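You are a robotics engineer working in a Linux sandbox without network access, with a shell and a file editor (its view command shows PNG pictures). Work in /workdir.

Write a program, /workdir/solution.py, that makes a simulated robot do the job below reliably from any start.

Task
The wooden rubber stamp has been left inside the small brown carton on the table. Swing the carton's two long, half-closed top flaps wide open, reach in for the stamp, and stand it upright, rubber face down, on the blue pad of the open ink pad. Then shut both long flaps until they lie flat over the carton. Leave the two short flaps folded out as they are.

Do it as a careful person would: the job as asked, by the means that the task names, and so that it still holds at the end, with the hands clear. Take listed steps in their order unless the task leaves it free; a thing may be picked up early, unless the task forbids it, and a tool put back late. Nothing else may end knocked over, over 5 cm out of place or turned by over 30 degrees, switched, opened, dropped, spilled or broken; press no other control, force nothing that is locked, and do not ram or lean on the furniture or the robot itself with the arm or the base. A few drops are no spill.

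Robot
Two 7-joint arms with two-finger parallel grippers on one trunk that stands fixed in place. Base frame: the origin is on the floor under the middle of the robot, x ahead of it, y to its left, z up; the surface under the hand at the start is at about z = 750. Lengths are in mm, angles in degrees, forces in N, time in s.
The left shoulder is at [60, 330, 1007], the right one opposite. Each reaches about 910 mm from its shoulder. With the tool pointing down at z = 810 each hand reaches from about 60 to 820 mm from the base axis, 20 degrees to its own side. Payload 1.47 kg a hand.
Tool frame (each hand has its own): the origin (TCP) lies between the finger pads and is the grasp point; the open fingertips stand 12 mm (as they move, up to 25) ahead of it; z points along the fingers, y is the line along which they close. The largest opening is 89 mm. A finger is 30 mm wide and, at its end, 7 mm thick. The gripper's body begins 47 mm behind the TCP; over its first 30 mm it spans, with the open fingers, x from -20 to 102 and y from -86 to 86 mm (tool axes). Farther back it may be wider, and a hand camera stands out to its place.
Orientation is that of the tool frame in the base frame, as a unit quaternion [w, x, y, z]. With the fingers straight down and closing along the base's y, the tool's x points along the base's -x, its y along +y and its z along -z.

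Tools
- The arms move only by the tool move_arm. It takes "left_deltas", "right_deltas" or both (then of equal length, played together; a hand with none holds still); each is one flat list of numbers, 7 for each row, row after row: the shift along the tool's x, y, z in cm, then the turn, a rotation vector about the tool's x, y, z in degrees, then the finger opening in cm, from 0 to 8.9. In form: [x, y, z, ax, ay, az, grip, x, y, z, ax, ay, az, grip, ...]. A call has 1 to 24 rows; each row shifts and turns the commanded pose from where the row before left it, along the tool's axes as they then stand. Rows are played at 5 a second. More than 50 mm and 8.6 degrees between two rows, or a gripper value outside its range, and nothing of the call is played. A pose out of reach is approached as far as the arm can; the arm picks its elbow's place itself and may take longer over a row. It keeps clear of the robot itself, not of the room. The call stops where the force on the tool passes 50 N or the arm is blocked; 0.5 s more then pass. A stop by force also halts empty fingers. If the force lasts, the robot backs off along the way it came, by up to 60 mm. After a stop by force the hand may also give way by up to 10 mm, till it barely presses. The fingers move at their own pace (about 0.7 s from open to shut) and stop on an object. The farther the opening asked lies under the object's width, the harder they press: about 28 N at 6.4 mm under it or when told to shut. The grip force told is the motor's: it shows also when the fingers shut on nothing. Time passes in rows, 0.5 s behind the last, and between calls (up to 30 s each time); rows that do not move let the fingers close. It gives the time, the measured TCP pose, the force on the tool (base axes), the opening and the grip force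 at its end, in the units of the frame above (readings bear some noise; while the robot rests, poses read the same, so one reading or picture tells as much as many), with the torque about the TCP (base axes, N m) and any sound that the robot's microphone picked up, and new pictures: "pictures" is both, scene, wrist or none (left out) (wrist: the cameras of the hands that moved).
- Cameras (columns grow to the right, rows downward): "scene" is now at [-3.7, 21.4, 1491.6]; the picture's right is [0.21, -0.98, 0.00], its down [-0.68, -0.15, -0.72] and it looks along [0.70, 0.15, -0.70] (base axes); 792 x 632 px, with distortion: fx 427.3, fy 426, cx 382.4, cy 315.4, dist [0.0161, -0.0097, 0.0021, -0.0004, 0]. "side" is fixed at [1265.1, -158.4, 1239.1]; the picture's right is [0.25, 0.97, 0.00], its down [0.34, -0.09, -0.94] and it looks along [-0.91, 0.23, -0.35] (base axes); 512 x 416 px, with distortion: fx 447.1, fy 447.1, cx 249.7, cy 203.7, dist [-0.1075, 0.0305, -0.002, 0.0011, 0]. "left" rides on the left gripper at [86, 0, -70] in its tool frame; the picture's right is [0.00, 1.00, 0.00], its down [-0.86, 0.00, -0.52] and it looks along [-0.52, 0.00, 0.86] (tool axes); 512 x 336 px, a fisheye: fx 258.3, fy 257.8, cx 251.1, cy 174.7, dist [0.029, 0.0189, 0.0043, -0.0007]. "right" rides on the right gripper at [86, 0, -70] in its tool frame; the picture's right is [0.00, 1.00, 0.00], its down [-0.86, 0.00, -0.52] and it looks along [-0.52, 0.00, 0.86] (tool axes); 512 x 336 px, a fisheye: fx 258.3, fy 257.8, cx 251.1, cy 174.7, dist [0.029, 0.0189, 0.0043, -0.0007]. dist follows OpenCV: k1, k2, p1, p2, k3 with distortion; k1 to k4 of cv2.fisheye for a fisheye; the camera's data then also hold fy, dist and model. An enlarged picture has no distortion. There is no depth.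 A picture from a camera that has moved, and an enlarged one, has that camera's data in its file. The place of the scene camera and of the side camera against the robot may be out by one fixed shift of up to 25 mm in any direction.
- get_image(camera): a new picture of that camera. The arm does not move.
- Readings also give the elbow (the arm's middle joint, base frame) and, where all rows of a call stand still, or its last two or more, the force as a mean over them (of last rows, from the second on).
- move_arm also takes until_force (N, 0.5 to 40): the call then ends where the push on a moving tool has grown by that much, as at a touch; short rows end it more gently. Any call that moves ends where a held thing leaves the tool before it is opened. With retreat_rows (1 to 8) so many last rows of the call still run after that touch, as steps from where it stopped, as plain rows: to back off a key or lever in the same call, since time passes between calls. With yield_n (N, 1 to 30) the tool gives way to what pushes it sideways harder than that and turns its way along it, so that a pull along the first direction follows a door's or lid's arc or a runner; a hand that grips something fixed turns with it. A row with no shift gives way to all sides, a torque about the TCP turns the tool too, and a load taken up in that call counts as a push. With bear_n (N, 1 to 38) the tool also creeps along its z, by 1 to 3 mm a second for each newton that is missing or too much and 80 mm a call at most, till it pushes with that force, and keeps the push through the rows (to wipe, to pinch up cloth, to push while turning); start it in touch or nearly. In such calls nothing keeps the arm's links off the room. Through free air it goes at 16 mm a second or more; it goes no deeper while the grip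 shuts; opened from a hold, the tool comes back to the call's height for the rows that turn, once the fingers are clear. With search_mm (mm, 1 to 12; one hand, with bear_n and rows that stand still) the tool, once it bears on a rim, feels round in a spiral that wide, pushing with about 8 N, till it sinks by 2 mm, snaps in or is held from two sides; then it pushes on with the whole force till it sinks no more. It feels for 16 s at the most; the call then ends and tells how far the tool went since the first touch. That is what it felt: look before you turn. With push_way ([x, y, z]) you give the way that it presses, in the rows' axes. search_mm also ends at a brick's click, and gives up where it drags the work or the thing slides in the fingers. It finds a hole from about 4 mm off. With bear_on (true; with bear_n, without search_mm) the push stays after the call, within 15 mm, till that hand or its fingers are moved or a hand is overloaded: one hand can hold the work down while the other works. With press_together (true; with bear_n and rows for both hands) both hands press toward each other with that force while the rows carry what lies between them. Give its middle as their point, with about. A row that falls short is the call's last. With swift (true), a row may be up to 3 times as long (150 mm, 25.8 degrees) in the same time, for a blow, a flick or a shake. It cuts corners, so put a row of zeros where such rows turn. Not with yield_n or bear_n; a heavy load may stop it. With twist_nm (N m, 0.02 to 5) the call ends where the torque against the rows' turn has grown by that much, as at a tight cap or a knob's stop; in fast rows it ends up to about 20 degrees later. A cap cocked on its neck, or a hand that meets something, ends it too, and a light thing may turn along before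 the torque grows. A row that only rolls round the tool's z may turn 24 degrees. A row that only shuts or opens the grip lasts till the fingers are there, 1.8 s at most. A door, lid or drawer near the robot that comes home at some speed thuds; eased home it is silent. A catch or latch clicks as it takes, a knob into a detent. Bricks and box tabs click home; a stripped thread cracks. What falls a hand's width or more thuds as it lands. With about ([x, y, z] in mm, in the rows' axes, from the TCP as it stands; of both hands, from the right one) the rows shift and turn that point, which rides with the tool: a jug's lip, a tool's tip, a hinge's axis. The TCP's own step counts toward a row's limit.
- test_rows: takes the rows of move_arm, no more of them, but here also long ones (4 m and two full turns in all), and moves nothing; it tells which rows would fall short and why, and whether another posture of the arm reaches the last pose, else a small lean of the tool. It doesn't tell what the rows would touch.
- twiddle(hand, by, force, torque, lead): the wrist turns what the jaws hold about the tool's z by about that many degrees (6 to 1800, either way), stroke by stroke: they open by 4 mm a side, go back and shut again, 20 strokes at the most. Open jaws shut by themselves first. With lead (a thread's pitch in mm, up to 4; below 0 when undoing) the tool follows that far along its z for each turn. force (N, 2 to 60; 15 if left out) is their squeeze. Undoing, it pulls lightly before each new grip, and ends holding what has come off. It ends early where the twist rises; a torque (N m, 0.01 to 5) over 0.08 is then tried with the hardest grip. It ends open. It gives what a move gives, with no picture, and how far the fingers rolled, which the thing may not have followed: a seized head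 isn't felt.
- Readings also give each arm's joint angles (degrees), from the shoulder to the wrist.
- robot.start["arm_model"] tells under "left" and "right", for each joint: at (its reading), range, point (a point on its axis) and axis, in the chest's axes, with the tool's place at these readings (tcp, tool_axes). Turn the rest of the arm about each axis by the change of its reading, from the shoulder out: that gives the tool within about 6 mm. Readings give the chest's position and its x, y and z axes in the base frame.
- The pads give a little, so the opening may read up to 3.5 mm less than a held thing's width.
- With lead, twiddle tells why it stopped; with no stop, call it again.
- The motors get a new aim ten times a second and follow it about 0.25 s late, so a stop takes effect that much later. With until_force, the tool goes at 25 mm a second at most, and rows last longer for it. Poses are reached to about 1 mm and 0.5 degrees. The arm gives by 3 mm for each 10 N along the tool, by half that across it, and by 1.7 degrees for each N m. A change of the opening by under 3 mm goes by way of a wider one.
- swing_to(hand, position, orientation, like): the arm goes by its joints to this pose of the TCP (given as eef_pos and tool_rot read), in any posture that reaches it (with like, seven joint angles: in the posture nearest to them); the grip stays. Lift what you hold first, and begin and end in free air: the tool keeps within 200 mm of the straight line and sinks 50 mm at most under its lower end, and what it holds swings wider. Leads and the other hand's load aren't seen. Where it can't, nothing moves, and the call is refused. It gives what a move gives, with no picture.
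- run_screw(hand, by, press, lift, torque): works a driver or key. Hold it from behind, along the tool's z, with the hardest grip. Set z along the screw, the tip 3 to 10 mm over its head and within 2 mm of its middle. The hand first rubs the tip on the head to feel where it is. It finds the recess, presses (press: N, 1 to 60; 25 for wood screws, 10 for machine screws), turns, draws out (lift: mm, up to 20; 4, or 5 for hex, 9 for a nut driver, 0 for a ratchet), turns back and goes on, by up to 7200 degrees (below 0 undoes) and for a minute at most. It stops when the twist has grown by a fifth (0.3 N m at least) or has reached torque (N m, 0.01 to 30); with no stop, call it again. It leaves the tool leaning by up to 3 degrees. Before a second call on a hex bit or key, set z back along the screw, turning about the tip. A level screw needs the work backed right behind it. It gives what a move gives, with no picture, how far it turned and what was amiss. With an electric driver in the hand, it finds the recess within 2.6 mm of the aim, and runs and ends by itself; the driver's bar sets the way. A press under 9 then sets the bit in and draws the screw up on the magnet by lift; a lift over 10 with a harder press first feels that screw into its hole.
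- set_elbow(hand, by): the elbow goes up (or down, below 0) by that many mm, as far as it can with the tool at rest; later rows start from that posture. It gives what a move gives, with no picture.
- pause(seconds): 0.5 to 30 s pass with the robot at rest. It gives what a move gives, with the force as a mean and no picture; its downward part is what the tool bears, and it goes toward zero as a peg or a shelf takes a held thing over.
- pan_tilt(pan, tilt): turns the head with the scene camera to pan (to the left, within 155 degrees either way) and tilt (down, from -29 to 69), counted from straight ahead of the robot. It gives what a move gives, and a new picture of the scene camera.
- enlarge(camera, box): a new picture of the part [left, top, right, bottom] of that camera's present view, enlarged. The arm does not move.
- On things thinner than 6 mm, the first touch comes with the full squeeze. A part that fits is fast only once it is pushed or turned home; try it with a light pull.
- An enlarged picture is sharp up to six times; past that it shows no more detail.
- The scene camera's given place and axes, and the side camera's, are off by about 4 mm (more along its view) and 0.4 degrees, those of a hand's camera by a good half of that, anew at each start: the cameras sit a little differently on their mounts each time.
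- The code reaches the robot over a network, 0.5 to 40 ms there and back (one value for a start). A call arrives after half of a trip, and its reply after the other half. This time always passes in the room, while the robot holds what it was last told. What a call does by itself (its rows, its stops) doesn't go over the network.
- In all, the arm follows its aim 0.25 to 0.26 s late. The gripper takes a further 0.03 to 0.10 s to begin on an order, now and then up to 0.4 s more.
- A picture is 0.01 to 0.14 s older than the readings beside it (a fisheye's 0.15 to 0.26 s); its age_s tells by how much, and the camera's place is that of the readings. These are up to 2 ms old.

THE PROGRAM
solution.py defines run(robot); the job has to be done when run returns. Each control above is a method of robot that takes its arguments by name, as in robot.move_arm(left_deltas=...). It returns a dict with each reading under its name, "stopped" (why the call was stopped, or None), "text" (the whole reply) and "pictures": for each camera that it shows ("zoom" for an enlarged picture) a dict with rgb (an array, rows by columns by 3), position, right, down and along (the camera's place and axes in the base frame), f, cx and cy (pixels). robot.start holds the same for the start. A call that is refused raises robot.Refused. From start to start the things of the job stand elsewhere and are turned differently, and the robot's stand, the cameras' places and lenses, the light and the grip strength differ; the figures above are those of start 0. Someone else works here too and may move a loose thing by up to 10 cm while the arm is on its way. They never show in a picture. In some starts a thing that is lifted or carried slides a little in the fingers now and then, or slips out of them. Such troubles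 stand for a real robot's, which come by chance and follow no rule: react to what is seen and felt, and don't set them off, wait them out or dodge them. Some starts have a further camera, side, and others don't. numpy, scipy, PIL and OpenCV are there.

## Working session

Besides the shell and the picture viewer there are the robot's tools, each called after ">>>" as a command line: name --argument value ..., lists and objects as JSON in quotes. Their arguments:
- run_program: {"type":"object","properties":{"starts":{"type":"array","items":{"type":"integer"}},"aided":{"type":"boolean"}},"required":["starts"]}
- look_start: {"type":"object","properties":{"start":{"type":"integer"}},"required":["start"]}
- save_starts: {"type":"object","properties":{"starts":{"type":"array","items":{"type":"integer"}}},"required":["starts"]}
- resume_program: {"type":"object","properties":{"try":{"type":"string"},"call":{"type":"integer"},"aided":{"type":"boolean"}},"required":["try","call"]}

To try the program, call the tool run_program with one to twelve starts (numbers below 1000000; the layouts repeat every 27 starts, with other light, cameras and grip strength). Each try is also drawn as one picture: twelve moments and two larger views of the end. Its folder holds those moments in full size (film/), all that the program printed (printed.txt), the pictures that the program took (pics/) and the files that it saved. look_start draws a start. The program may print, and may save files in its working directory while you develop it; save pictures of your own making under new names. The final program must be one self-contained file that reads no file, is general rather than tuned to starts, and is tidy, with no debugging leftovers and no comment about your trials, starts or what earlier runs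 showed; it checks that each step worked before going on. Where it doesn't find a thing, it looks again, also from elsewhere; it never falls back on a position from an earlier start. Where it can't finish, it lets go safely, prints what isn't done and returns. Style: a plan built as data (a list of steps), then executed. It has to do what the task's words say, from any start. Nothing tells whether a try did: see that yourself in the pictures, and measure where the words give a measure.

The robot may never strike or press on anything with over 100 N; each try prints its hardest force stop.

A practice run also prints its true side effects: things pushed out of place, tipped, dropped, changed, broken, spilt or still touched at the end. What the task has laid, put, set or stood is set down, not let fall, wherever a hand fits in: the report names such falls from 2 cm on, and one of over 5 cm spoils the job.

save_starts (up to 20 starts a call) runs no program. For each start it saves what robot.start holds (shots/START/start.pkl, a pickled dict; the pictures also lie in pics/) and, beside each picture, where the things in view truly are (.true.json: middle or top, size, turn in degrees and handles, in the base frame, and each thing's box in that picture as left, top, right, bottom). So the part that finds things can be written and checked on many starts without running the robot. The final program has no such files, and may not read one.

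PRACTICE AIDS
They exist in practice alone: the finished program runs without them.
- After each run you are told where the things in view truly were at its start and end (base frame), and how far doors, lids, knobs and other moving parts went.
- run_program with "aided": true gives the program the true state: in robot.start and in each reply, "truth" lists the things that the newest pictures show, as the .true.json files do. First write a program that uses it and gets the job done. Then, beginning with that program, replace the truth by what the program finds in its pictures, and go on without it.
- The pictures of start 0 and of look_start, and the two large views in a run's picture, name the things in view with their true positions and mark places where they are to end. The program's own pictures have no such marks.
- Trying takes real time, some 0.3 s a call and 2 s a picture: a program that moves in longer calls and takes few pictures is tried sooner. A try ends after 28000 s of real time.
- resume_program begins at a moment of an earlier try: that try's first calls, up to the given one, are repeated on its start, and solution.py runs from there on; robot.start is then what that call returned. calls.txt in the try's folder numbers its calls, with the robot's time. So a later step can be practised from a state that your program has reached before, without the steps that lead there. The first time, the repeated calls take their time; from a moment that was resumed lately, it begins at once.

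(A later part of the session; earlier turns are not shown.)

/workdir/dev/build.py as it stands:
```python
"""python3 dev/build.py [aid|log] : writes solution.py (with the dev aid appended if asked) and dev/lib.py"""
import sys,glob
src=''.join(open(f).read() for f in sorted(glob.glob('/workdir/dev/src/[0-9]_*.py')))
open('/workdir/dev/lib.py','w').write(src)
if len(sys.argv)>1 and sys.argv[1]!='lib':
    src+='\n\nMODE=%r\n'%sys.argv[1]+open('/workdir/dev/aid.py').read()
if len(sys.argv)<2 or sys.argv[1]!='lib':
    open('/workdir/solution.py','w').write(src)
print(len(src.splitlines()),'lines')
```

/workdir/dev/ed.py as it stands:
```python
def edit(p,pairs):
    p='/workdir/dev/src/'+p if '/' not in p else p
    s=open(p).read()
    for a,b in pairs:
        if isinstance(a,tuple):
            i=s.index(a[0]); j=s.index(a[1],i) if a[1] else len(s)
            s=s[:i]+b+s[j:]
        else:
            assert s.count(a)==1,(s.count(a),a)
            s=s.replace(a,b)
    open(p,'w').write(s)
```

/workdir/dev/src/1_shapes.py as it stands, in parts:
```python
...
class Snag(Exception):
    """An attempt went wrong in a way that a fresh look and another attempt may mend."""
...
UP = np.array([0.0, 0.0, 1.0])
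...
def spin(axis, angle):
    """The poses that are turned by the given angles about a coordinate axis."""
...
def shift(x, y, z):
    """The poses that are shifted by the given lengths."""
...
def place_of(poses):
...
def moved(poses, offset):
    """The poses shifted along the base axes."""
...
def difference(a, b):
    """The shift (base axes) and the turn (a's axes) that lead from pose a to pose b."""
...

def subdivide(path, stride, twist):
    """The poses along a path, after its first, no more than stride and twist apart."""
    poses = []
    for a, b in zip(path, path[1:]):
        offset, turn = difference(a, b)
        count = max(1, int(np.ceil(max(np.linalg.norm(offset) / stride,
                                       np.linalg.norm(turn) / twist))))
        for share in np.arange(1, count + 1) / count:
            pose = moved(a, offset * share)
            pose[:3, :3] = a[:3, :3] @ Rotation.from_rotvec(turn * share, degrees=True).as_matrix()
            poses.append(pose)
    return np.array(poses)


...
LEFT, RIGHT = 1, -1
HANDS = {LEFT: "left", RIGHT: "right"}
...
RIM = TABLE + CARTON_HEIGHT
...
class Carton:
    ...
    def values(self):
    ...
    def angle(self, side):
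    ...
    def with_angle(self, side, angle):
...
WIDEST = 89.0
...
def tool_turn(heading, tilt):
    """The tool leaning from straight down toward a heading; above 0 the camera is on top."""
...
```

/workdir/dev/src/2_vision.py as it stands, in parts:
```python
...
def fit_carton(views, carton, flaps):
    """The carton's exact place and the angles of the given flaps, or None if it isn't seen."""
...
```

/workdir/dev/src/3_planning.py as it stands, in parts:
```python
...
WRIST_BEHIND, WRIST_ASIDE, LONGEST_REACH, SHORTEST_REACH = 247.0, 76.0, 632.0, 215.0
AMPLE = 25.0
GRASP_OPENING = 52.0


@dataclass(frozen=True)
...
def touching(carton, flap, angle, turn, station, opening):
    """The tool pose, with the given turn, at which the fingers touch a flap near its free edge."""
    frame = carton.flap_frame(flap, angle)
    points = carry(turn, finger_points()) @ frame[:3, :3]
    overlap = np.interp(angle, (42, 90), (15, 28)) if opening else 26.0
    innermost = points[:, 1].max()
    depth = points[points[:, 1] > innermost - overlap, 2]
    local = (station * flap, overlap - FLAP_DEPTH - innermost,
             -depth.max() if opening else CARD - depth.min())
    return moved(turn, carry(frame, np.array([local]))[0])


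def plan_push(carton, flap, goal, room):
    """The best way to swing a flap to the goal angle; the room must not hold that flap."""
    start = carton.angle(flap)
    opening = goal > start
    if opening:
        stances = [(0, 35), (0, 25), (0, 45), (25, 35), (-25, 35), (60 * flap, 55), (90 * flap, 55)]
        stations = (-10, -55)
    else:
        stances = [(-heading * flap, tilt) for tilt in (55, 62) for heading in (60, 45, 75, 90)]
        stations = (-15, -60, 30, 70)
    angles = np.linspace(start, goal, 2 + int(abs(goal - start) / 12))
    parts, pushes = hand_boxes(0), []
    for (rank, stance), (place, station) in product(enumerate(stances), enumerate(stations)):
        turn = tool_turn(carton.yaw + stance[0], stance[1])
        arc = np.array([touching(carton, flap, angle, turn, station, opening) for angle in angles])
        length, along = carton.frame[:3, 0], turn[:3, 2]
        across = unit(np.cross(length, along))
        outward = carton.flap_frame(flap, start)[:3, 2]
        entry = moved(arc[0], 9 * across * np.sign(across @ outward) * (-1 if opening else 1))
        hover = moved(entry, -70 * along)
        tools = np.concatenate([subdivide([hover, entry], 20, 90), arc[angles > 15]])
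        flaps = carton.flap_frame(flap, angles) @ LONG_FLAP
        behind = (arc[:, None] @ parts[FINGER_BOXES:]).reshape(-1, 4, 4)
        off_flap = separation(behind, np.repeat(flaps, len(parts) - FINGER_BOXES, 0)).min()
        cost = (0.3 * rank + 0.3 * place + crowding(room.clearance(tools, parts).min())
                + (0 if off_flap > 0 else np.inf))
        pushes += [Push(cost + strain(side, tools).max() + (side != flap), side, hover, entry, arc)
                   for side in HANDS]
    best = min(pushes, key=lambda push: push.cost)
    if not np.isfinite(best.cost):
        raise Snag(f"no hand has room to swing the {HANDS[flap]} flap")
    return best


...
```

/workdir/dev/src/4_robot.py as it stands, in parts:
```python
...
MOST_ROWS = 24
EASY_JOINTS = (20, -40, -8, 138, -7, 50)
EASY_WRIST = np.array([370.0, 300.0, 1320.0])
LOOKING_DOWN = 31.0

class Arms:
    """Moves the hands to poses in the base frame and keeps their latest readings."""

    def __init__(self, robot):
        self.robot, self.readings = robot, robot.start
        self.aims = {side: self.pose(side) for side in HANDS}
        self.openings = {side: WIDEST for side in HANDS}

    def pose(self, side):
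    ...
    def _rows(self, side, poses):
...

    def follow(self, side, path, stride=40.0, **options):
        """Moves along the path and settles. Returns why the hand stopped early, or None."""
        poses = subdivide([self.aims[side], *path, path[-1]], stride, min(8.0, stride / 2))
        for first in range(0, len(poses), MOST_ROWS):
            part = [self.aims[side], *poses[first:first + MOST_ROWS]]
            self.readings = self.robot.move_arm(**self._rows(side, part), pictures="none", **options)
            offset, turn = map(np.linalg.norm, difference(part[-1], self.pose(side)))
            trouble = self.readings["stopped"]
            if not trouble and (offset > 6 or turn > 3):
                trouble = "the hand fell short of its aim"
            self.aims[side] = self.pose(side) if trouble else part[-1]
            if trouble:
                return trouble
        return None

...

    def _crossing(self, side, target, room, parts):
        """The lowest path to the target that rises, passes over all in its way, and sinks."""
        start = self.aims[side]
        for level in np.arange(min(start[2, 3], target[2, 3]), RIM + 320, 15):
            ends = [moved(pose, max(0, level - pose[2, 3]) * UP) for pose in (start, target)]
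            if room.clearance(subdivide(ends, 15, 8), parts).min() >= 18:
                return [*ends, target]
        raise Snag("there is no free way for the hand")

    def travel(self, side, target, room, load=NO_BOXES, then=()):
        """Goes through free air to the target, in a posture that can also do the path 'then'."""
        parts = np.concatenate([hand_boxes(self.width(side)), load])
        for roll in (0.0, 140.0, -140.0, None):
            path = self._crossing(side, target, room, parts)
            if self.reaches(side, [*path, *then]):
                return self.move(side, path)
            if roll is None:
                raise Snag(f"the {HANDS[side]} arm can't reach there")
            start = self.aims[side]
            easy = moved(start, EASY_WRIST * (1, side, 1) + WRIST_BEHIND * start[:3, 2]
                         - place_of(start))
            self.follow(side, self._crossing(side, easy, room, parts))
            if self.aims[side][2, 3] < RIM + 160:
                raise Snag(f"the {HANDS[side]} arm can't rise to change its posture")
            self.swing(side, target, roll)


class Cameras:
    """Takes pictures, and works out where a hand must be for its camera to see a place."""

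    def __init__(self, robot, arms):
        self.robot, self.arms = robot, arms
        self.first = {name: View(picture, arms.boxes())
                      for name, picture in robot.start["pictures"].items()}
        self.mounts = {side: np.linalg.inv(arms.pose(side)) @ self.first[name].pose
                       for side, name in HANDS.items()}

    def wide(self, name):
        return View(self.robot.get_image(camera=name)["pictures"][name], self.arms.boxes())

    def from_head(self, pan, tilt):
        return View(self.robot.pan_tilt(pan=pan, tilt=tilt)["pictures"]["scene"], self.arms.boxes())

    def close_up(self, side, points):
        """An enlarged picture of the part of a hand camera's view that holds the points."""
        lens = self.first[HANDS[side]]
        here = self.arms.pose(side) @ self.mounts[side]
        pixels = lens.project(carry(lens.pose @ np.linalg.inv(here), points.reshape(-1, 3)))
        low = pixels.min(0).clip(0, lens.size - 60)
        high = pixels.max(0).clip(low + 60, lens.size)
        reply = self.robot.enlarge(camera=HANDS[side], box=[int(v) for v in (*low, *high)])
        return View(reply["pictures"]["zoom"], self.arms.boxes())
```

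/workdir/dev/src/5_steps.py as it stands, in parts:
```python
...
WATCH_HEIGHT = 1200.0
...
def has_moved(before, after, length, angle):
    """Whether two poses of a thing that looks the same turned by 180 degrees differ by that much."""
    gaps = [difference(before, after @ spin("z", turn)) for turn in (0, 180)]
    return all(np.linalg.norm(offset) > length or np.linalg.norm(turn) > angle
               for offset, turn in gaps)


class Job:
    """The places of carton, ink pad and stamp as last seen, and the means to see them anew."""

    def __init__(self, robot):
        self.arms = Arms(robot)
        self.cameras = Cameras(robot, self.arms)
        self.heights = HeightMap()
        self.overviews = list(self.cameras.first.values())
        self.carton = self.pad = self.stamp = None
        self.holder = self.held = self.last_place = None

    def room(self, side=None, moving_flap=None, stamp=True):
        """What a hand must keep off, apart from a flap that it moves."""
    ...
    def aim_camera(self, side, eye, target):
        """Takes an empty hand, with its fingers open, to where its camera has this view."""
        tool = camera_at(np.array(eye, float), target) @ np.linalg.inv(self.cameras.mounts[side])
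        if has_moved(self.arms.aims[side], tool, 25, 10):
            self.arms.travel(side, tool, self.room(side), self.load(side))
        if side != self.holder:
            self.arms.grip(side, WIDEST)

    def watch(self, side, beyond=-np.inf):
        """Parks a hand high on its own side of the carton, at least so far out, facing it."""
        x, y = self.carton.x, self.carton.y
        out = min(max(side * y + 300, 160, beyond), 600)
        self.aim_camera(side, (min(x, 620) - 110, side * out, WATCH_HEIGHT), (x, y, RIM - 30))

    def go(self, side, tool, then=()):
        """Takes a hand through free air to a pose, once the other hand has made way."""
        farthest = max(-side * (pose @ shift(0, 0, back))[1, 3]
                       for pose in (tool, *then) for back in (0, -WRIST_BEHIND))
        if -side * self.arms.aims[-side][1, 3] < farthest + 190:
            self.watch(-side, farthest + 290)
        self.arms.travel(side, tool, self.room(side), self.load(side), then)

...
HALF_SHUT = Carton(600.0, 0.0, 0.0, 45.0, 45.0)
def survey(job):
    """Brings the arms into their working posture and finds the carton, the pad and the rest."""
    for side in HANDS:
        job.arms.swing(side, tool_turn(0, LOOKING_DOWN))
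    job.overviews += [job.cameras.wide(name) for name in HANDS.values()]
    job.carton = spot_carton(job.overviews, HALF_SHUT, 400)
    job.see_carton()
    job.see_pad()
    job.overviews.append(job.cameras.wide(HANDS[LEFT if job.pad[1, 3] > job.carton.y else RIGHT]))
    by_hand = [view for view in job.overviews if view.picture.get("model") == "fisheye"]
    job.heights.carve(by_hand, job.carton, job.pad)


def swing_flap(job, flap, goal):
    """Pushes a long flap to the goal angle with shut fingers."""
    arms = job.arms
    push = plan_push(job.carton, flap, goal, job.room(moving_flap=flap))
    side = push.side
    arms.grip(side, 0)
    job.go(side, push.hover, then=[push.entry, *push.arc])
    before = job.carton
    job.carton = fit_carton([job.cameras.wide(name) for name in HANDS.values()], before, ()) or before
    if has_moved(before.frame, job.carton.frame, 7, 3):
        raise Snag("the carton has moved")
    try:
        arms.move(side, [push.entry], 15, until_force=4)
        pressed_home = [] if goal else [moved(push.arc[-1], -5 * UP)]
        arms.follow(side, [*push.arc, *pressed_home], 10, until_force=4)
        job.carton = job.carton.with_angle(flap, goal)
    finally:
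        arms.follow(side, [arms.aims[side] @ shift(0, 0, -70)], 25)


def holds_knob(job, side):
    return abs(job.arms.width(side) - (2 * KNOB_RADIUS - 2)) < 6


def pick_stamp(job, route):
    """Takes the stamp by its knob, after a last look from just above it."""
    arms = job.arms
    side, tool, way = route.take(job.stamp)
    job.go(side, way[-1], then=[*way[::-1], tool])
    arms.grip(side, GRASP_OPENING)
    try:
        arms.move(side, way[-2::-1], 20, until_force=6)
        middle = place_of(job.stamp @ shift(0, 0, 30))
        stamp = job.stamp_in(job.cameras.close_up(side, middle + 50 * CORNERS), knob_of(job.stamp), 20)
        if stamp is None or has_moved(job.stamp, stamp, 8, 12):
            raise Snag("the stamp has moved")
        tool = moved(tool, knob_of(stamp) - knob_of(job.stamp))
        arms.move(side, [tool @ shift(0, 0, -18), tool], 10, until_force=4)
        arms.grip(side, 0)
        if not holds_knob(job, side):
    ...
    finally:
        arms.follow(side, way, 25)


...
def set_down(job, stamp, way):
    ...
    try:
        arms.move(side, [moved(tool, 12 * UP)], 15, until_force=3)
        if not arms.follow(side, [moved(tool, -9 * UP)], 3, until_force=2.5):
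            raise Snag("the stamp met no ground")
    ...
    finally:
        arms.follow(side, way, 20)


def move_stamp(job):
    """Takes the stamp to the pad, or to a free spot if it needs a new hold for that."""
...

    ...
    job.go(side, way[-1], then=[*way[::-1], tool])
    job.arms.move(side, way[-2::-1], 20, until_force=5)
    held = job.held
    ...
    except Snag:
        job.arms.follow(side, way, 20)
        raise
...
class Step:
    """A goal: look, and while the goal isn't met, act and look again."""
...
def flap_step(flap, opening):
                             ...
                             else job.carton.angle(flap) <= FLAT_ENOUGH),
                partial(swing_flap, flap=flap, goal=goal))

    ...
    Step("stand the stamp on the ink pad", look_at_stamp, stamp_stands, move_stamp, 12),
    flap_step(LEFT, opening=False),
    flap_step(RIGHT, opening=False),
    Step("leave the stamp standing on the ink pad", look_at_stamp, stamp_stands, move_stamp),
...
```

```bash
cd /workdir && cut -c1-220 runs/009_start0/log.txt
```

```text
== find the carton and the ink pad
  1 4s swing l [ 497  300 1109] h0 t30 w88.7 F0.9 J [  9 -31  -3 134  -6  46   9] e1287 
  2 7s swing r [ 497 -300 1108] h0 t31 w89.1 F0.8 J [ 11 -31  -5 134  -8  46  10] e1283 
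  6 10s move_ l [ 504  138 1115] h1 t59 w88.7 F0.7 J [ 34 -30  -7 150  27   1  18] e1288 
  8 13s move_ r [ 505 -318 1116] h-2 t59 w89.1 F0.7 J [ 31 -44 -32 150  24  18  -5] e1250 
  fit_carton 0 err (array([ 0.3, -1.5, -0.4, -2. ,  0.5]), array([650., -90.,   0.,  42.,  42.])) 1.6s
  12 19s move_ l [ 625  357 1011] h0 t30 w88.7 F0.4 J [ 18  -2 -21 124   2  27  -4] e1304 
  fit_pad 1 err [ 0.3 -0.6  0. ] [0.  0.  0.1] 0.3s
== open the right long flap
  16 23s move_ l [ 505  139 1116] h1 t59 w88.7 F0.2 J [ 35 -30  -8 150  25   0  19] e1285 
  fit_carton 2 err (array([ 0.3, -1.1, -0.3, -2. ,  0.5]), array([650., -90.,   0.,  42.,  42.])) 1.8s
  19 27s move_ r [ 506 -318 1116] h-2 t59 w0.0 F0.2 J [ 31 -44 -32 150  24  18  -5] e1248 
  21 29s move_ r [ 610  -92 1002] h0 t24 w0.0 F0.6 J [ 22   9   4 109 -17  41  37] e1289 
  fit_carton 3 err (array([ 0.7, -3.1, -0.5,  0. ,  0. ]), array([650., -90.,   0.,  42.,  42.])) 1.1s
  24 34s move_ r [639 -92 938] h0 t24 w0.0 F0.7 J [ 22  18   3 108 -20  34  39] e1272 
  25 42s move_ r [ 639 -249  926] h0 t24 w0.0 F0.3 J [  8  10   0 121  -8  25  15] e1284 
  26 44s move_ r [ 610 -248  989] h0 t24 w0.0 F0.3 J [  8   0   1 122  -7  33  14] e1299 
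  28 46s move_ r [ 505 -318 1115] h-2 t59 w0.0 F0.8 J [ 21 -40 -22 148  42  22 -18] e1262 
  29 48s move_ r [ 505 -317 1115] h-2 t59 w88.7 F0.4 J [ 21 -40 -22 148  42  22 -18] e1262 
  fit_carton 4 err (array([ 0.8,  1.4, -0.1, -1.9,  3.9]), array([650. , -91. ,   0. ,  41.9, 166.1])) 1.5s
== open the left long flap
  fit_carton 5 err (array([ 0.8,  1.6, -0.1, -1.9,  3.9]), array([650. , -91. ,   0. ,  41.9, 166.1])) 1.7s
  34 53s move_ l [ 504  138 1115] h1 t59 w0.1 F0.9 J [ 35 -30  -8 150  25   0  19] e1286 
  36 56s move_ l [600 -90 996] h0 t35 w0.1 F1.0 J [ 11  31  44  88 -58  55  75] e1241 
  fit_carton 6 err (array([-1.3,  0.4, -0.3,  0. ,  0. ]), array([650. , -91. ,   0. ,  41.9, 166.1])) 1.2s
  39 61s move_ l [639 -89 938] h0 t35 w0.1 F0.9 J [ 13  39  38  84 -64  51  76] e1206 
  40 69s move_ l [639  68 926] h0 t35 w0.1 F1.6 J [ -9  23  39 110 -61  32  71] e1262 
  41 70s move_ l [599  67 984] h0 t35 w0.1 F0.5 J [-14  10  46 116 -46  33  63] e1290 
  43 73s move_ l [ 504  137 1116] h1 t59 w0.1 F0.6 J [ 26 -29   3 147  47   4   2] e1288 
  44 74s move_ l [ 504  137 1116] h1 t59 w89.0 F0.9 J [ 26 -29   3 147  47   4   2] e1288 
  fit_carton 7 err (array([ 0.4, -1.8, -0.2,  1.4,  1.3]), array([650. , -90. ,   0. , 166.1, 166.2])) 1.8s
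== stand the stamp on the ink pad
  48 79s move_ l [614 -73 964] h-30 t31 w89.0 F0.8 J [ 24  24  14  99 -17  28  18] e1255 
  find_stamp 8 err [-0.3 -1.   0. ] [0.  0.  0.8] 1.7s
  51 85s move_ l [646 -91 965] h0 t29 w89.0 F1.1 J [ 40  35   0  78 -26  47  54] e1217 
  52 86s move_ l [646 -91 965] h0 t29 w52.1 F1.2 J [ 40  35   0  78 -26  47  54] e1217 
  53 91s move_ l [646 -91 861] h0 t29 w52.1 F0.8 J [ 42  42  -3  84 -30  35  61] e1187 
  find_stamp 9 err [ 2.  -2.1  0. ] [0.  0.  0.7] 0.8s
  55 94s move_ l [646 -91 814] h0 t29 w52.1 F1.2 J [ 42  46  -5  84 -31  30  64] e1169  knob[ 1.  -0.7  5.4] ax[ 50.  -0. -87.] tilt 0
  56 96s move_ l [646 -91 814] h0 t29 w30.6 F0.9 J [ 42  46  -5  84 -31  30  64] e1174  knob[0.8 0.4 5.6] ax[ 50.  -0. -87.] tilt 0
  57 98s move_ l [646 -90 965] h0 t29 w30.6 F1.1 J [ 41  34  -1  78 -26  46  54] e1219  knob[0.9 0.4 5.5] ax[ 50.  -0. -87.] tilt 0
  fit_held_stamp 10 err [ 0.5  0.9 -2.4] [-0.9 -0.1  0.5] 0.7s
  60 102s move_ l [663 360 974] h-79 t30 w30.6 F1.7 J [-31  28  23  85  21  70 -98] e1242  knob[ 0.5 -0.2  5.9] ax[ 50.  -0. -86.] tilt 0
  61 107s move_ l [662 359 868] h-79 t29 w30.6 F1.1 J [ -30   34   22   94   21   57 -103] e1224  knob[ 1.2 -0.2  5.7] ax[ 50.  -0. -87.] tilt 0
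  fit_held_stamp 11 err [ 5.7  2.1 -9.7] [-6.5  6.8 -0.3] 0.7s
  fit_pad 12 err [-0.5 -2.8  0. ] [ 0.   0.  -0.4] 0.3s
  63 110s move_ l [662 359 835] h-79 t29 w30.6 F1.8 J [ -30   37   22   95   21   53 -105] e1212  knob[0.7 0.1 5.4] ax[ 50.  -0. -87.] tilt 0
  64 112s move_ l [662 359 825] h-79 t29 w30.6 F0.6 J [ -30   38   22   95   21   52 -105] e1208 stopped in row 6 (left hand): the force on the tool changed by as much as was asked; the c knob[0.4 0.1 5.6] ax[ 50.  -0. -
  65 113s move_ l [662 359 825] h-79 t29 w55.8 F0.4 J [ -30   38   22   95   21   52 -105] e1208  knob[0.4 0.1 5.6] ax[ 50.  -0. -87.] tilt 0
  66 116s move_ l [662 360 975] h-79 t29 w55.8 F1.2 J [-31  28  23  86  21  70 -98] e1241 
  68 119s move_ l [630 376 979] h-30 t31 w55.8 F0.5 J [-29   5  20 119  31  36 -62] e1294 
  69 120s move_ l [630 376 979] h-30 t31 w88.9 F0.9 J [-29   5  20 119  31  36 -62] e1294 
  find_stamp 13 err [-0. -1.  0.] [ 0.  0. -0.] 1.5s
  fit_pad 14 err [-0.2 -0.7  0. ] [0.  0.  0.3] 0.4s
== shut the left long flap
  72 125s move_ l [ 502  138 1116] h1 t59 w88.9 F0.5 J [-13 -36  35 143  80  22 -19] e1269 
  fit_carton 15 err (array([ 0.8, -1.9, -0.3,  1.3,  1.3]), array([650. , -91. ,   0. , 166.2, 166.2])) 1.6s
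  75 129s move_ l [ 502  138 1116] h1 t59 w0.1 F1.3 J [-13 -36  35 143  80  22 -19] e1269 
  77 133s move_ l [620 155 915] h-75 t55 w0.1 F0.7 J [ -15   20   19  114   67   50 -120] e1265 
  fit_carton 16 err (array([ 0. , -0.4, -0.1,  0. ,  0. ]), array([650. , -91. ,   0. , 166.2, 166.2])) 1.1s
  80 138s move_ l [634 100 874] h-75 t55 w0.1 F0.7 J [ -10   29   22  110   70   42 -122] e1242 
  81 146s move_ l [634 -41 958] h-75 t55 w0.1 F0.6 J [   4   28   26  100   64   33 -102] e1245 
  MOVED small carton back flap [650.0, -1.0, 880.0] [649.0, -79.0, 946.0] None None since 80
  82 150s move_ l [634 -86 902] h-75 t55 w0.1 F0.7 J [   8   37   28   96   66   25 -106] e1213 
  MOVED small carton back flap [649.0, -79.0, 946.0] [649.0, -115.0, 906.0] None None since 81
  83 151s move_ l [619 -30 942] h-75 t55 w0.1 F0.8 J [   1   26   28  105   67   32 -107] e1248 
  MOVED small carton back flap [649.0, -115.0, 906.0] [645.0, -103.0, 890.0] None None since 82
  85 155s move_ l [ 503  138 1115] h1 t59 w0.1 F0.2 J [ -8 -34  31 143  78  19 -20] e1274 
  MOVED small carton back flap [645.0, -103.0, 890.0] [644.0, -95.0, 880.0] None None since 84
  86 156s move_ l [ 503  138 1115] h1 t59 w88.9 F0.9 J [ -8 -34  31 143  78  19 -20] e1274 
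  fit_carton 17 err (array([ 1. , -0.2,  0.4, -0.2,  3.6]), array([ 656.6, -184.1,    8. ,  125.2,  166.4])) 1.6s
  89 160s move_ l [ 503  138 1115] h1 t59 w0.1 F0.7 J [ -8 -34  31 143  78  19 -20] e1274 
  91 162s move_ r [ 506 -413 1113] h-2 t59 w88.7 F1.1 J [ 20 -38 -37 142  40  32 -28] e1263 
  93 165s move_ l [582  28 974] h-52 t55 w0.1 F1.4 J [  -3    8   34  122   94   14 -111] e1288 
  fit_carton 18 err (array([ 0.4, -0.4,  0.4,  0. ,  0. ]), array([ 656.6, -184.1,    8. ,  125.2,  166.4])) 1.2s
  96 170s move_ l [617 -16 933] h-51 t55 w0.1 F1.2 J [   3   24   34  109  100    7 -121] e1258 
  97 178s move_ l [ 639 -176  922] h-51 t55 w0.1 F0.5 J [ 28  42  23  87  63  -4 -79] e1191 
  98 180s move_ l [ 640 -183  906] h-52 t55 w0.1 F4.2 J [ 27  46  27  85  63  -7 -82] e1177  heard: thud
  99 181s move_ l [ 606 -138  944] h-51 t55 w0.1 F1.2 J [ 12  36  42 100  66 -11 -87] e1223 
  MOVED small carton back flap [643.0, -97.0, 880.0] [638.0, -88.0, 880.0] None None since 98
  101 184s move_ l [ 502   82 1120] h1 t61 w0.1 F0.5 J [-59  46 126 130  85 -51 -52] e1234 
  102 186s move_ l [ 502   82 1120] h1 t61 w88.7 F1.1 J [-59  46 126 130  85 -51 -52] e1234 
  fit_carton 19 err (array([-0.5, -0.7, -0.2,  0. ,  3.6]), array([ 651.5, -177. ,    8.6,   -0. ,  166.4])) 1.7s
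== shut the right long flap
  fit_carton 20 err (array([ 0. , -0.8, -0.3,  0. ,  3.6]), array([ 651.5, -177. ,    8.6,   -0. ,  166.4])) 1.6s
  107 192s move_ r [ 506 -413 1113] h-2 t59 w0.2 F0.9 J [ 20 -38 -37 142  40  32 -28] e1263 
  109 196s move_ r [ 658 -424  914] h83 t55 w0.2 F0.5 J [ 116  -61 -118   78    3   74 -100] e1124 
  fit_carton 21 err (array([ 1.2, -0.4,  0.2,  0. ,  0. ]), array([ 651.5, -177. ,    8.6,   -0. ,  166.4])) 1.2s
  112 201s move_ r [ 665 -365  875] h83 t54 w0.2 F0.8 J [ 119  -62 -118   86    3   64 -100] e1118 
  113 209s move_ r [ 643 -228  958] h83 t55 w0.2 F0.6 J [ 119  -50 -109  102   11   52  -91] e1185 
  114 213s move_ r [ 638 -185  910] h83 t55 w0.2 F1.0 J [ 124  -52 -111  107   11   42  -93] e1170 stopped in row 10 (right hand): the force on the tool changed by as much as was asked; the
  115 214s move_ r [ 630 -239  949] h83 t55 w0.2 F1.2 J [ 115  -50 -108  105   10   51  -92] e1183 
  117 218s move_ r [ 503 -404 1114] h-2 t59 w0.2 F0.5 J [ 22 -40 -37 144  36  30 -24] e1254 
  118 220s move_ r [ 503 -404 1114] h-2 t59 w88.5 F0.8 J [ 22 -40 -37 144  36  30 -24] e1254 
  fit_carton 22 err (array([-0.7, -2.3, -0.6,  0. , -0.5]), array([ 650.6, -173.1,    8. ,   -0. ,    0.5])) 1.7s
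== leave the stamp standing on the ink pad
  122 225s move_ l [624 358 978] h0 t31 w88.7 F0.9 J [ -53   59   96   96   99  -71 -131] e1162 
  find_stamp 23 err [ 0.4 -0.9  0. ] [ 0.  0. -0.] 1.7s
  fit_pad 24 err [ 0.1 -0.7  0. ] [0.  0.  0.3] 0.5s
== take the hands clear
  125 230s move_ l [ 500   85 1119] h1 t60 w88.7 F1.1 J [-61  45 127 129  88 -50 -54] e1238 
>> Done.
END 230.1 [ 650.6 -173.1    8.    -0.     0.5] {'name': 'rubber stamp', 'centre': [663.0, 356.0, 800.0], 'size': [62.0, 32.0, 72.0], 'yaw': -169.0, 'tilt': 0, 'foot_top_z': [764.0, 836.0], 'handles': [[663.0, 356.0, 820.
```

View /workdir/runs/009_start0/film.png

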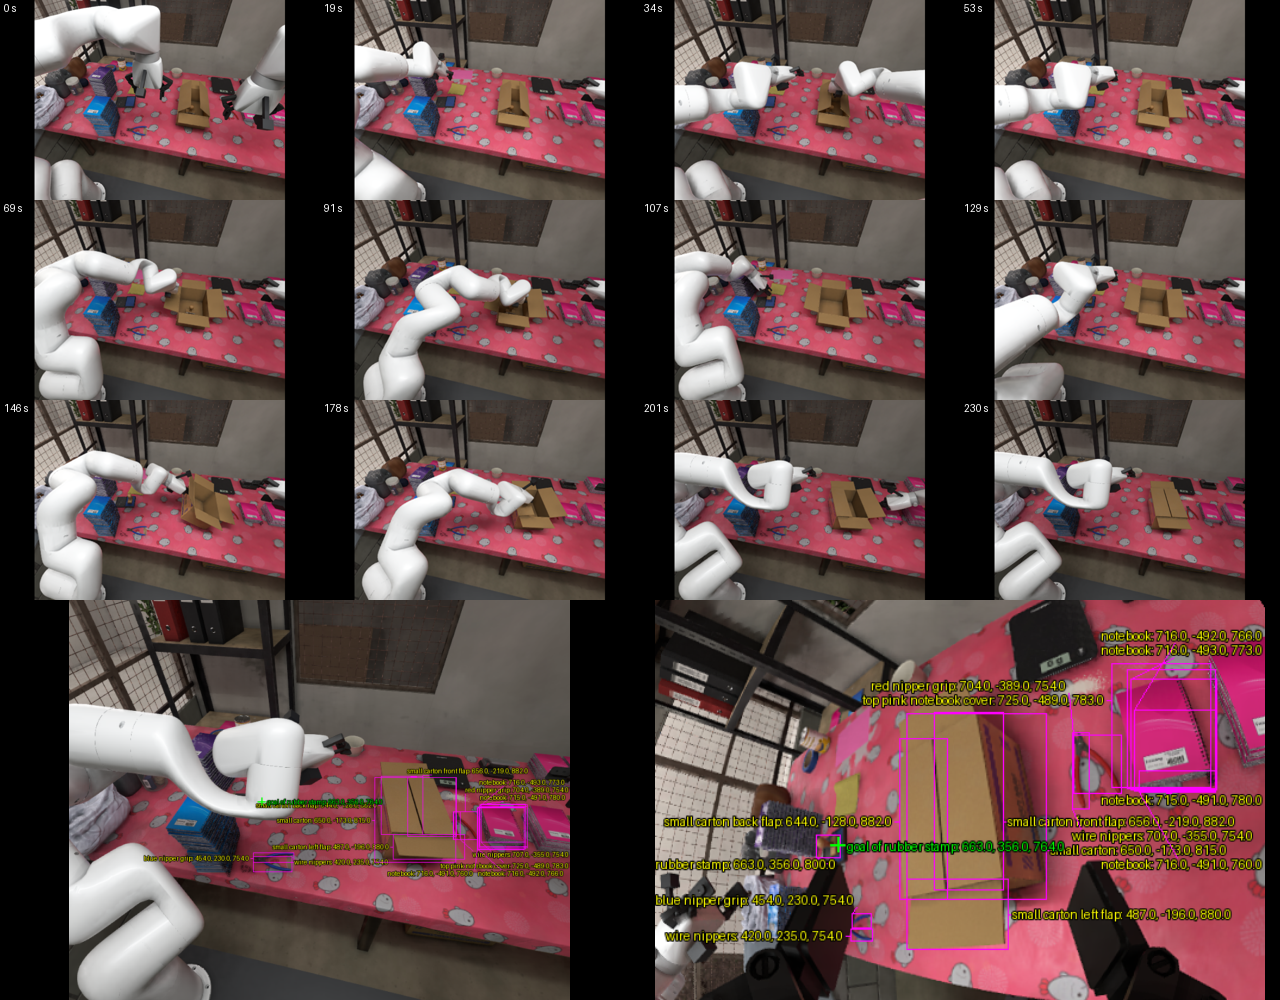

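```bash
cd /workdir/dev && python3 - <<'EOF'
from ed import edit
edit('4_robot.py',[
(('    def follow(self','    def _crossing'),'''    def follow(self, paths, stride=40.0, **options):
        """Moves each hand along its path, in step. Returns why they stopped early, or None."""
        paths = {side: subdivide([self.aims[side], *path, path[-1]], stride, min(8.0, stride / 2))
                 for side, path in paths.items()}
        shares = np.linspace(0, 1, max(map(len, paths.values())))
        for first in range(0, len(shares), MOST_ROWS):
            rows, ends = {}, {}
            for side, path in paths.items():
                part = path[(shares[first:first + MOST_ROWS] * (len(path) - 1)).round().astype(int)]
                rows.update(self._rows(side, [self.aims[side], *part]))
                ends[side] = part[-1]
            self.readings = self.robot.move_arm(**rows, pictures="none", **options)
            trouble = self.readings["stopped"]
            if not trouble and any(differ(end, self.pose(side), 6, 3) for side, end in ends.items()):
                trouble = "the hand fell short of its aim"
            self.aims.update({side: self.pose(side) for side in ends} if trouble else ends)
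            if trouble:
                return trouble
        return None

    def move(self, paths, stride=40.0, **options):
        trouble = self.follow(paths, stride, **options)
        if trouble:
            raise Snag(trouble)

    def grip(self, side, opening):
        """Opens or shuts the fingers where the hand stands."""
        if opening != self.openings[side]:
            self.openings[side] = opening
            self.follow({side: [self.aims[side]]})

    def twisted(self, side):
        """Whether the arm has wound itself far from its easy posture."""
        joints = self.readings[f"{HANDS[side]}_joint angles"]
        return abs(joints[2]) > 60 or abs(joints[4]) > 90 or joints[5] < 0 or abs(joints[6]) > 120

    def swing(self, side, tool, roll=0.0):
        """Goes by the joints to a pose high over the table, in the easiest posture for it."""
        x, y, z, w = Rotation.from_matrix(tool[:3, :3]).as_quat().tolist()
        self.readings = self.robot.swing_to(hand=HANDS[side], position=place_of(tool).tolist(),
                                            orientation=[w, x, y, z], like=[*EASY_JOINTS, roll])
        self.aims[side] = self.pose(side)
        if self.readings["stopped"]:
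            raise Snag(self.readings["stopped"])

'''),
('return self.move(side, path)','return self.move({side: path})'),
(('''            start = self.aims[side]
            easy =''','\n\nclass Cameras'),'''            self.follow({side: self._crossing(side, easy_pose(side, self.aims[side]), room, parts)})
            if self.aims[side][2, 3] < RIM + 160:
                raise Snag(f"the {HANDS[side]} arm can't rise to change its posture")
            self.swing(side, easy_pose(side, target), roll)
'''),
('''class Arms:''','''def easy_pose(side, tool):
    """The tool so turned, with the wrist high in front of its shoulder."""
    return moved(tool, EASY_WRIST * (1, side, 1) + WRIST_BEHIND * tool[:3, 2] - place_of(tool))


class Arms:'''),
])
edit('1_shapes.py',[
('''def subdivide(''','''def differ(a, b, length, angle):
    offset, turn = difference(a, b)
    return np.linalg.norm(offset) > length or np.linalg.norm(turn) > angle


def subdivide('''),
])
edit('3_planning.py',[
('overlap = np.interp(angle, (42, 90), (15, 28)) if opening else 26.0','overlap = np.interp(angle, (42, 90), (17, 21)) if opening else 24.0'),
(('def plan_push(','    angles = np.linspace'),'''def plan_push(carton, flap, goal, room, sides):
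    """The best way for one of the hands to swing a flap; the room must not hold that flap."""
    start = carton.angle(flap)
    opening = goal > start
    if opening or start < UPRIGHT:
        stances = [(0, 35), (0, 25), (0, 45), (25, 35), (-25, 35), (60 * flap, 55), (90 * flap, 55)]
        stations = (-10, -55)
    else:
        stances = [(-heading * flap, tilt) for tilt in (55, 62) for heading in (60, 45, 75, 90)]
        stations = (-15, -60, 30, 70)
'''),
('                   for side in HANDS]\n    best','                   for side in sides]\n    best'),
('GRASP_OPENING = 52.0\n','GRASP_OPENING = 52.0\nUPRIGHT = 100.0\n'),
('''        entry = moved(arc[0], 9 * across * np.sign(across @ outward) * (-1 if opening else 1))
''','''        if start < UPRIGHT and not opening:
            across = outward
        entry = moved(arc[0], 9 * across * np.sign(across @ outward) * (-1 if opening else 1))
'''),
])
edit('5_steps.py',[
(('    gaps = [difference(before','\n\nclass Job'),'''    return all(differ(before, after @ spin("z", turn), length, angle) for turn in (0, 180))
'''),
('if has_moved(self.arms.aims[side], tool, 25, 10):','if differ(self.arms.aims[side], tool, 25, 10):'),
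('''        if side != self.holder:
            self.arms.grip(side, WIDEST)

    def watch''','''        if side != self.holder:
            self.arms.grip(side, WIDEST)
            if self.arms.twisted(side):
                self.arms.swing(side, tool)

    def watch'''),
('''        x, y = self.carton.x, self.carton.y
        out = min(max(side * y + 300, 160, beyond), 600)
        self.aim_camera(side, (min(x, 620) - 110, side * out, WATCH_HEIGHT), (x, y, RIM - 30))
''','''        x = min(self.carton.x - 40, 590)
        y = side * min(max(side * self.carton.y + 300, 160, beyond), 600)
        self.aim_camera(side, (x, y, WATCH_HEIGHT), (x, y - side * 110, RIM))
'''),
('job.arms.swing(side, tool_turn(0, LOOKING_DOWN))','job.arms.swing(side, easy_pose(side, tool_turn(0, LOOKING_DOWN)))'),
(('def swing_flap(','def holds_knob'),'''def swing_flaps(job, flaps, goal):
    """Pushes long flaps to the goal angle with shut fingers, one hand to a flap, all at once."""
    arms, pushes = job.arms, {}
    for flap in flaps:
        sides = HANDS if len(flaps) == 1 else [flap]
        push = plan_push(job.carton, flap, goal, job.room(moving_flap=flap), sides)
        pushes[push.side] = push
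    for side, push in pushes.items():
        arms.grip(side, 0)
        job.go(side, push.hover, then=[push.entry, *push.arc], alone=len(pushes) == 1)
    before = job.carton
    job.carton = fit_carton([job.cameras.wide(name) for name in HANDS.values()], before, ()) or before
    if has_moved(before.frame, job.carton.frame, 7, 3):
        raise Snag("the carton has moved")
    try:
        arms.move({side: [push.entry] for side, push in pushes.items()}, 15, until_force=4)
        arms.follow({side: [*push.arc, moved(push.arc[-1], (0 if goal else -4) * UP)]
                     for side, push in pushes.items()}, 10, until_force=3)
        for flap in flaps:
            job.carton = job.carton.with_angle(flap, goal)
    finally:
        arms.follow({side: [arms.aims[side] @ shift(0, 0, -70)] for side in pushes}, 25)


def raise_flaps(job):
    """Folds the open flaps in together: pushed one by one, they would tip the empty carton."""
    swing_flaps(job, [flap for flap in HANDS if job.carton.angle(flap) >= UPRIGHT], HALF_SHUT.left)


'''),
('''    def go(self, side, tool, then=()):''','''    def go(self, side, tool, then=(), alone=True):'''),
('        if -side * self.arms.aims[-side][1, 3] < farthest + 190:','        if alone and -side * self.arms.aims[-side][1, 3] < farthest + 190:'),
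('arms.move(side, way[-2::-1], 20, until_force=6)','arms.move({side: way[-2::-1]}, 20, until_force=6)'),
('arms.move(side, [tool @ shift(0, 0, -18), tool], 10','arms.move({side: [tool @ shift(0, 0, -18), tool]}, 10'),
('        arms.follow(side, way, 25)','        arms.follow({side: way}, 25)'),
('arms.move(side, [moved(tool, 12 * UP)], 15','arms.move({side: [moved(tool, 12 * UP)]}, 15'),
('arms.follow(side, [moved(tool, -9 * UP)], 3','arms.follow({side: [moved(tool, -9 * UP)]}, 3'),
('        arms.follow(side, way, 20)\n\n\ndef move','        arms.follow({side: way}, 20)\n\n\ndef move'),
('job.arms.move(side, way[-2::-1], 20','job.arms.move({side: way[-2::-1]}, 20'),
('job.arms.follow(side, way, 20)','job.arms.follow({side: way}, 20)'),
('partial(swing_flap, flap=flap, goal=goal))','partial(swing_flaps, flaps=[flap], goal=goal))'),
('''    flap_step(LEFT, opening=False),
''','''    Step("fold both long flaps in", Job.see_carton,
         lambda job: max(job.carton.left, job.carton.right) < UPRIGHT, raise_flaps),
    flap_step(LEFT, opening=False),
'''),
])
EOF
cd .. && python3 dev/build.py aid && python3 -c "import solution" && rm -f log.txt; grep -v "^  [0-9]" runs/009_start16/log.txt | cut -c1-200; grep -n -A42 "== stand" runs/009_start16/log.txt | cut -c1-130
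```

```text
1563 lines
== find the carton and the ink pad
  fit_carton 0 err (array([  2.8,   2.4,   0. , -22. , -22. ]), array([650., -90.,   0.,  42.,  42.])) 1.7s
  fit_pad 1 err [ 0.4 -1.7  0. ] [0.  0.  0.1] 0.3s
== open the right long flap
  fit_carton 2 err (array([  2.5,   2.4,   0. , -22. , -22. ]), array([650., -90.,   0.,  42.,  42.])) 1.8s
  fit_carton 3 err (array([0.3, 1.3, 0.1, 0. , 0. ]), array([650., -90.,   0.,  42.,  42.])) 1.2s
  fit_carton 4 err (array([2.1, 4.6, 0. , 0.6, 1.9]), array([650. , -91. ,   0. ,  41.9, 165.6])) 1.6s
== open the left long flap
  fit_carton 5 err (array([2.1, 4.7, 0. , 0.6, 1.9]), array([650. , -91. ,   0. ,  41.9, 165.6])) 1.8s
  fit_carton 6 err (array([ 2.5,  1.5, -0.3,  0. ,  0. ]), array([650. , -91. ,   0. ,  41.9, 165.6])) 1.3s
  fit_carton 7 err (array([ 2.4,  1.3,  0. , -1.2, -0.6]), array([650. , -90. ,   0. , 166.2, 165.6])) 1.8s
== stand the stamp on the ink pad
  find_stamp 8 err [ 0.4 -1.4  0. ] [ 0.   0.  -0.8] 1.7s
  find_stamp 9 err [ 0.  -0.7  0. ] [ 0.  0. -0.] 0.8s
  fit_held_stamp 10 err [ -4.4  -8.7 -27.3] [-5.  -9.5  0.7] 0.8s
  fit_held_stamp 11 err [-16.4 -20.1 -25.2] [ -8.2 -27.    7.6] 0.9s
  find_stamp 12 err [ 0.1 -1.1  0. ] [ 0.  0. -0.] 1.1s
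  find_stamp 13 err [ 0.2 -0.8  0. ] [ 0.  0. -0.] 0.9s
  fit_held_stamp 14 err [-3.4 -6.3 -9.8] [ 2.4 -6.7 -0.6] 0.9s
  fit_held_stamp 15 err [ 19.4 -10.6  -0.6] [ 3.6 23.3 -1. ] 0.7s
  fit_pad 16 err None 0.1s
  find_stamp 17 err [-0.2 -1.9  0. ] [0.  0.  0.4] 1.7s
  fit_pad 18 err [1.8 5.7 0. ] [ 0.   0.  -0.4] 0.4s
== shut the left long flap
  fit_carton 19 err (array([ 2.4,  2.1,  0. , -1.2, -0.7]), array([650. , -91. ,   0. , 166.2, 165.7])) 1.8s
  fit_carton 20 err (array([ 0.9, -1.3, -0.2,  0. ,  0. ]), array([650. , -91. ,   0. , 166.2, 165.7])) 1.2s
  MOVED small carton back flap [650.0, -1.0, 880.0] [649.0, -78.0, 945.0] None None since 101
  MOVED small carton back flap [649.0, -78.0, 945.0] [649.0, -113.0, 905.0] None None since 102
  MOVED small carton back flap [649.0, -113.0, 905.0] [646.0, -101.0, 890.0] None None since 103
  MOVED small carton back flap [646.0, -101.0, 890.0] [645.0, -94.0, 880.0] None None since 105
  fit_carton 21 err (array([ 1.6,  2.5,  0.2, -0.2, -0.8]), array([ 657.6, -183.1,    8. ,  125.2,  165.8])) 1.9s
  fit_carton 22 err (array([ 1.1,  3.6, -0. ,  0. ,  0. ]), array([ 657.6, -183.1,    8. ,  125.2,  165.8])) 1.2s
  MOVED small carton back flap [645.0, -95.0, 880.0] [640.0, -84.0, 880.0] None None since 119
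  fit_carton 23 err (array([0.9, 4.9, 0. , 0. , 1.6]), array([ 652.6, -173.1,    8. ,    0. ,  165.9])) 1.6s
== shut the right long flap
  fit_carton 24 err (array([1.1, 4.9, 0. , 0. , 1.6]), array([ 652.6, -173.1,    8. ,    0. ,  165.9])) 1.7s
  fit_carton 25 err (array([ 0.8,  0.8, -0.1,  0. ,  0. ]), array([ 652.6, -173.1,    8. ,    0. ,  165.9])) 1.2s
  MOVED small carton back flap [640.0, -84.0, 880.0] [638.0, -72.0, 880.0] None None since 133
  fit_carton 26 err (None, array([ 648.9, -161.4,    6.3,   -0. ,   -0. ])) 0.1s
== leave the stamp standing on the ink pad
  find_stamp 27 err [ 0.5 -1.3  0. ] [ 0.  0. -0.] 1.6s
  fit_pad 28 err [-0.2 -0.8  0. ] [0.  0.  0.1] 0.5s
== take the hands clear
>> Done.
END 272.0 [ 648.9 -161.4    6.3   -0.    -0. ] {'name': 'rubber stamp', 'centre': [587.0, 76.0, 800.0], 'size': [62.0, 32.0, 72.0], 'yaw': 161.0, 'tilt': 0, 'foot_top_z': [764.0, 836.0], 'handles': [[
32:== stand the stamp on the ink pad
33-  48 79s move_ l [616 -70 964] h-29 t31 w89.1 F0.5 J [ 24  24  14  99 -18  27  19] e1253 
34-  find_stamp 8 err [ 0.4 -1.4  0. ] [ 0.   0.  -0.8] 1.7s
35-  51 87s move_ l [648 -89 965] h0 t30 w89.1 F0.7 J [ 40  35   0  78 -26  46  55] e1218 
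36-  52 89s move_ l [648 -89 965] h0 t30 w52.1 F0.7 J [ 40  35   0  78 -26  46  55] e1218 
37-  53 94s move_ l [647 -89 861] h0 t30 w52.1 F0.7 J [ 41  42  -3  84 -30  34  62] e1191 
38-  find_stamp 9 err [ 0.  -0.7  0. ] [ 0.  0. -0.] 0.8s
39-  55 97s move_ l [649 -91 815] h0 t30 w52.1 F1.2 J [ 42  46  -4  83 -32  30  64] e1170  knob[-1.9 -1.3  4.9] ax[ 50.   0. -87.]
40-  56 98s move_ l [649 -91 815] h0 t30 w30.6 F0.4 J [ 42  46  -5  83 -32  30  64] e1170  knob[-2.  -0.3  5. ] ax[ 50.   0. -86.]
41-  57 100s move_ l [647 -88 966] h0 t30 w30.6 F0.7 J [ 40  34  -1  78 -26  46  54] e1218  knob[-1.7 -0.7  4.9] ax[ 50.   0. -87.
42-  fit_held_stamp 10 err [ -4.4  -8.7 -27.3] [-5.  -9.5  0.7] 0.8s
43-  60 109s move_ l [578 240 960] h-29 t30 w30.7 F0.9 J [ 13  -4  -4 133  26  25 -43] e1302  knob[-2.7  0.4  4.4] ax[ 48.   7. -8
44-  61 114s move_ l [579 239 855] h-29 t29 w30.7 F0.7 J [ 12  10   1 135  52  11 -67] e1288  knob[-2.6 -0.1  4.5] ax[ 48.   7. -8
45-  fit_held_stamp 11 err [-16.4 -20.1 -25.2] [ -8.2 -27.    7.6] 0.9s
46-  63 116s move_ l [582 240 824] h-30 t28 w30.7 F0.4 J [  8  15   3 132  59  14 -74] e1277  knob[-3.   0.2  4.7] ax[ 48.   7. -8
47-  64 118s move_ l [580 240 812] h-30 t28 w30.7 F1.0 J [  7  17   4 131  62  12 -77] e1273 stopped in row 6 (left hand): the for
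48-  65 119s move_ l [580 240 812] h-30 t28 w56.2 F0.8 J [  7  17   4 131  62  12 -77] e1273  knob[-3.9  0.7  4.9] ax[ 48.   7. -8
49-  66 122s move_ l [580 240 962] h-30 t30 w56.2 F0.4 J [ 11  -4  -3 133  26  25 -44] e1300 
50-  68 123s move_ l [546 260 964] h-29 t30 w56.2 F0.6 J [ 10 -11  -4 140  28  25 -47] e1305 
51-  69 124s move_ l [546 260 964] h-29 t30 w88.8 F0.7 J [ 10 -11  -4 140  28  25 -47] e1305 
52-  find_stamp 12 err [ 0.1 -1.1  0. ] [ 0.  0. -0.] 1.1s
53-  72 129s move_ l [574 241 960] h-10 t40 w88.8 F1.2 J [  0  -6  12 145  10   2  -9] e1301 
54-  73 130s move_ l [574 241 960] h-10 t40 w52.0 F0.8 J [  0  -6  12 145  10   2  -9] e1301 
55-  74 135s move_ l [576 239 855] h-10 t40 w52.0 F0.7 J [ -1  11  14 147  11 -18 -10] e1284 
56-  find_stamp 13 err [ 0.2 -0.8  0. ] [ 0.  0. -0.] 0.9s
57-  76 139s move_ l [576 240 810] h-10 t40 w52.0 F1.3 J [ -1  20  13 146  10 -26 -10] e1264  knob[-0.3 -0.1  5.4] ax[ 64.   0. -7
58-  77 140s move_ l [576 241 810] h-10 t40 w30.1 F0.3 J [ -1  20  13 146  10 -26 -11] e1261  knob[-0.2  0.1  5.5] ax[ 64.   0. -7
59-  78 142s move_ l [574 243 960] h-10 t40 w30.1 F1.0 J [ -1  -7  12 144  12   2 -10] e1302  knob[0.1 0.3 5.5] ax[ 64.   0. -77.]
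60-  fit_held_stamp 14 err [-3.4 -6.3 -9.8] [ 2.4 -6.7 -0.6] 0.9s
61-  81 146s move_ l [583 191 914] h-89 t40 w30.1 F0.6 J [  13   17  -13  111   51   64 -118] e1274  knob[-0.7  0.   5.3] ax[ 65. 
62-  82 152s move_ l [584 130 840] h-89 t40 w30.1 F1.4 J [  18   25  -10  112   59   54 -122] e1247  knob[-0.3 -0.1  5.6] ax[ 65. 
63-  fit_held_stamp 15 err [ 19.4 -10.6  -0.6] [ 3.6 23.3 -1. ] 0.7s
64-  fit_pad 16 err None 0.1s
65-  84 156s move_ l [586  78 837] h-89 t40 w30.1 F1.0 J [  21   27   -8  109   61   50 -118] e1242  knob[-0.2 -0.4  5.6] ax[ 65. 
66-  85 157s move_ l [587  79 824] h-89 t40 w30.1 F1.0 J [  21   29   -7  109   62   49 -120] e1236 stopped in row 6 (left hand): 
67-  86 158s move_ l [586  79 825] h-89 t40 w56.1 F0.8 J [  21   29   -7  109   62   49 -120] e1236  knob[-0.5 -0.6  5.7] ax[ 65. 
68-  87 161s move_ l [582 193 915] h-89 t40 w56.1 F0.7 J [  12   17  -12  111   51   64 -118] e1271 
69-  89 163s move_ l [527 176 946] h-60 t56 w56.1 F0.9 J [  14   -6   -9  140   84   43 -121] e1304 
70-  90 165s move_ l [527 176 946] h-60 t56 w88.8 F1.0 J [  14   -6   -9  140   84   43 -121] e1304 
71-  find_stamp 17 err [-0.2 -1.9  0. ] [0.  0.  0.4] 1.7s
72-  fit_pad 18 err [1.8 5.7 0. ] [ 0.   0.  -0.4] 0.4s
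73-== shut the left long flap
74-  93 170s move_ l [ 503  140 1116] h1 t59 w88.8 F0.9 J [ 10 -30  16 145  66  10 -12] e1286 
```

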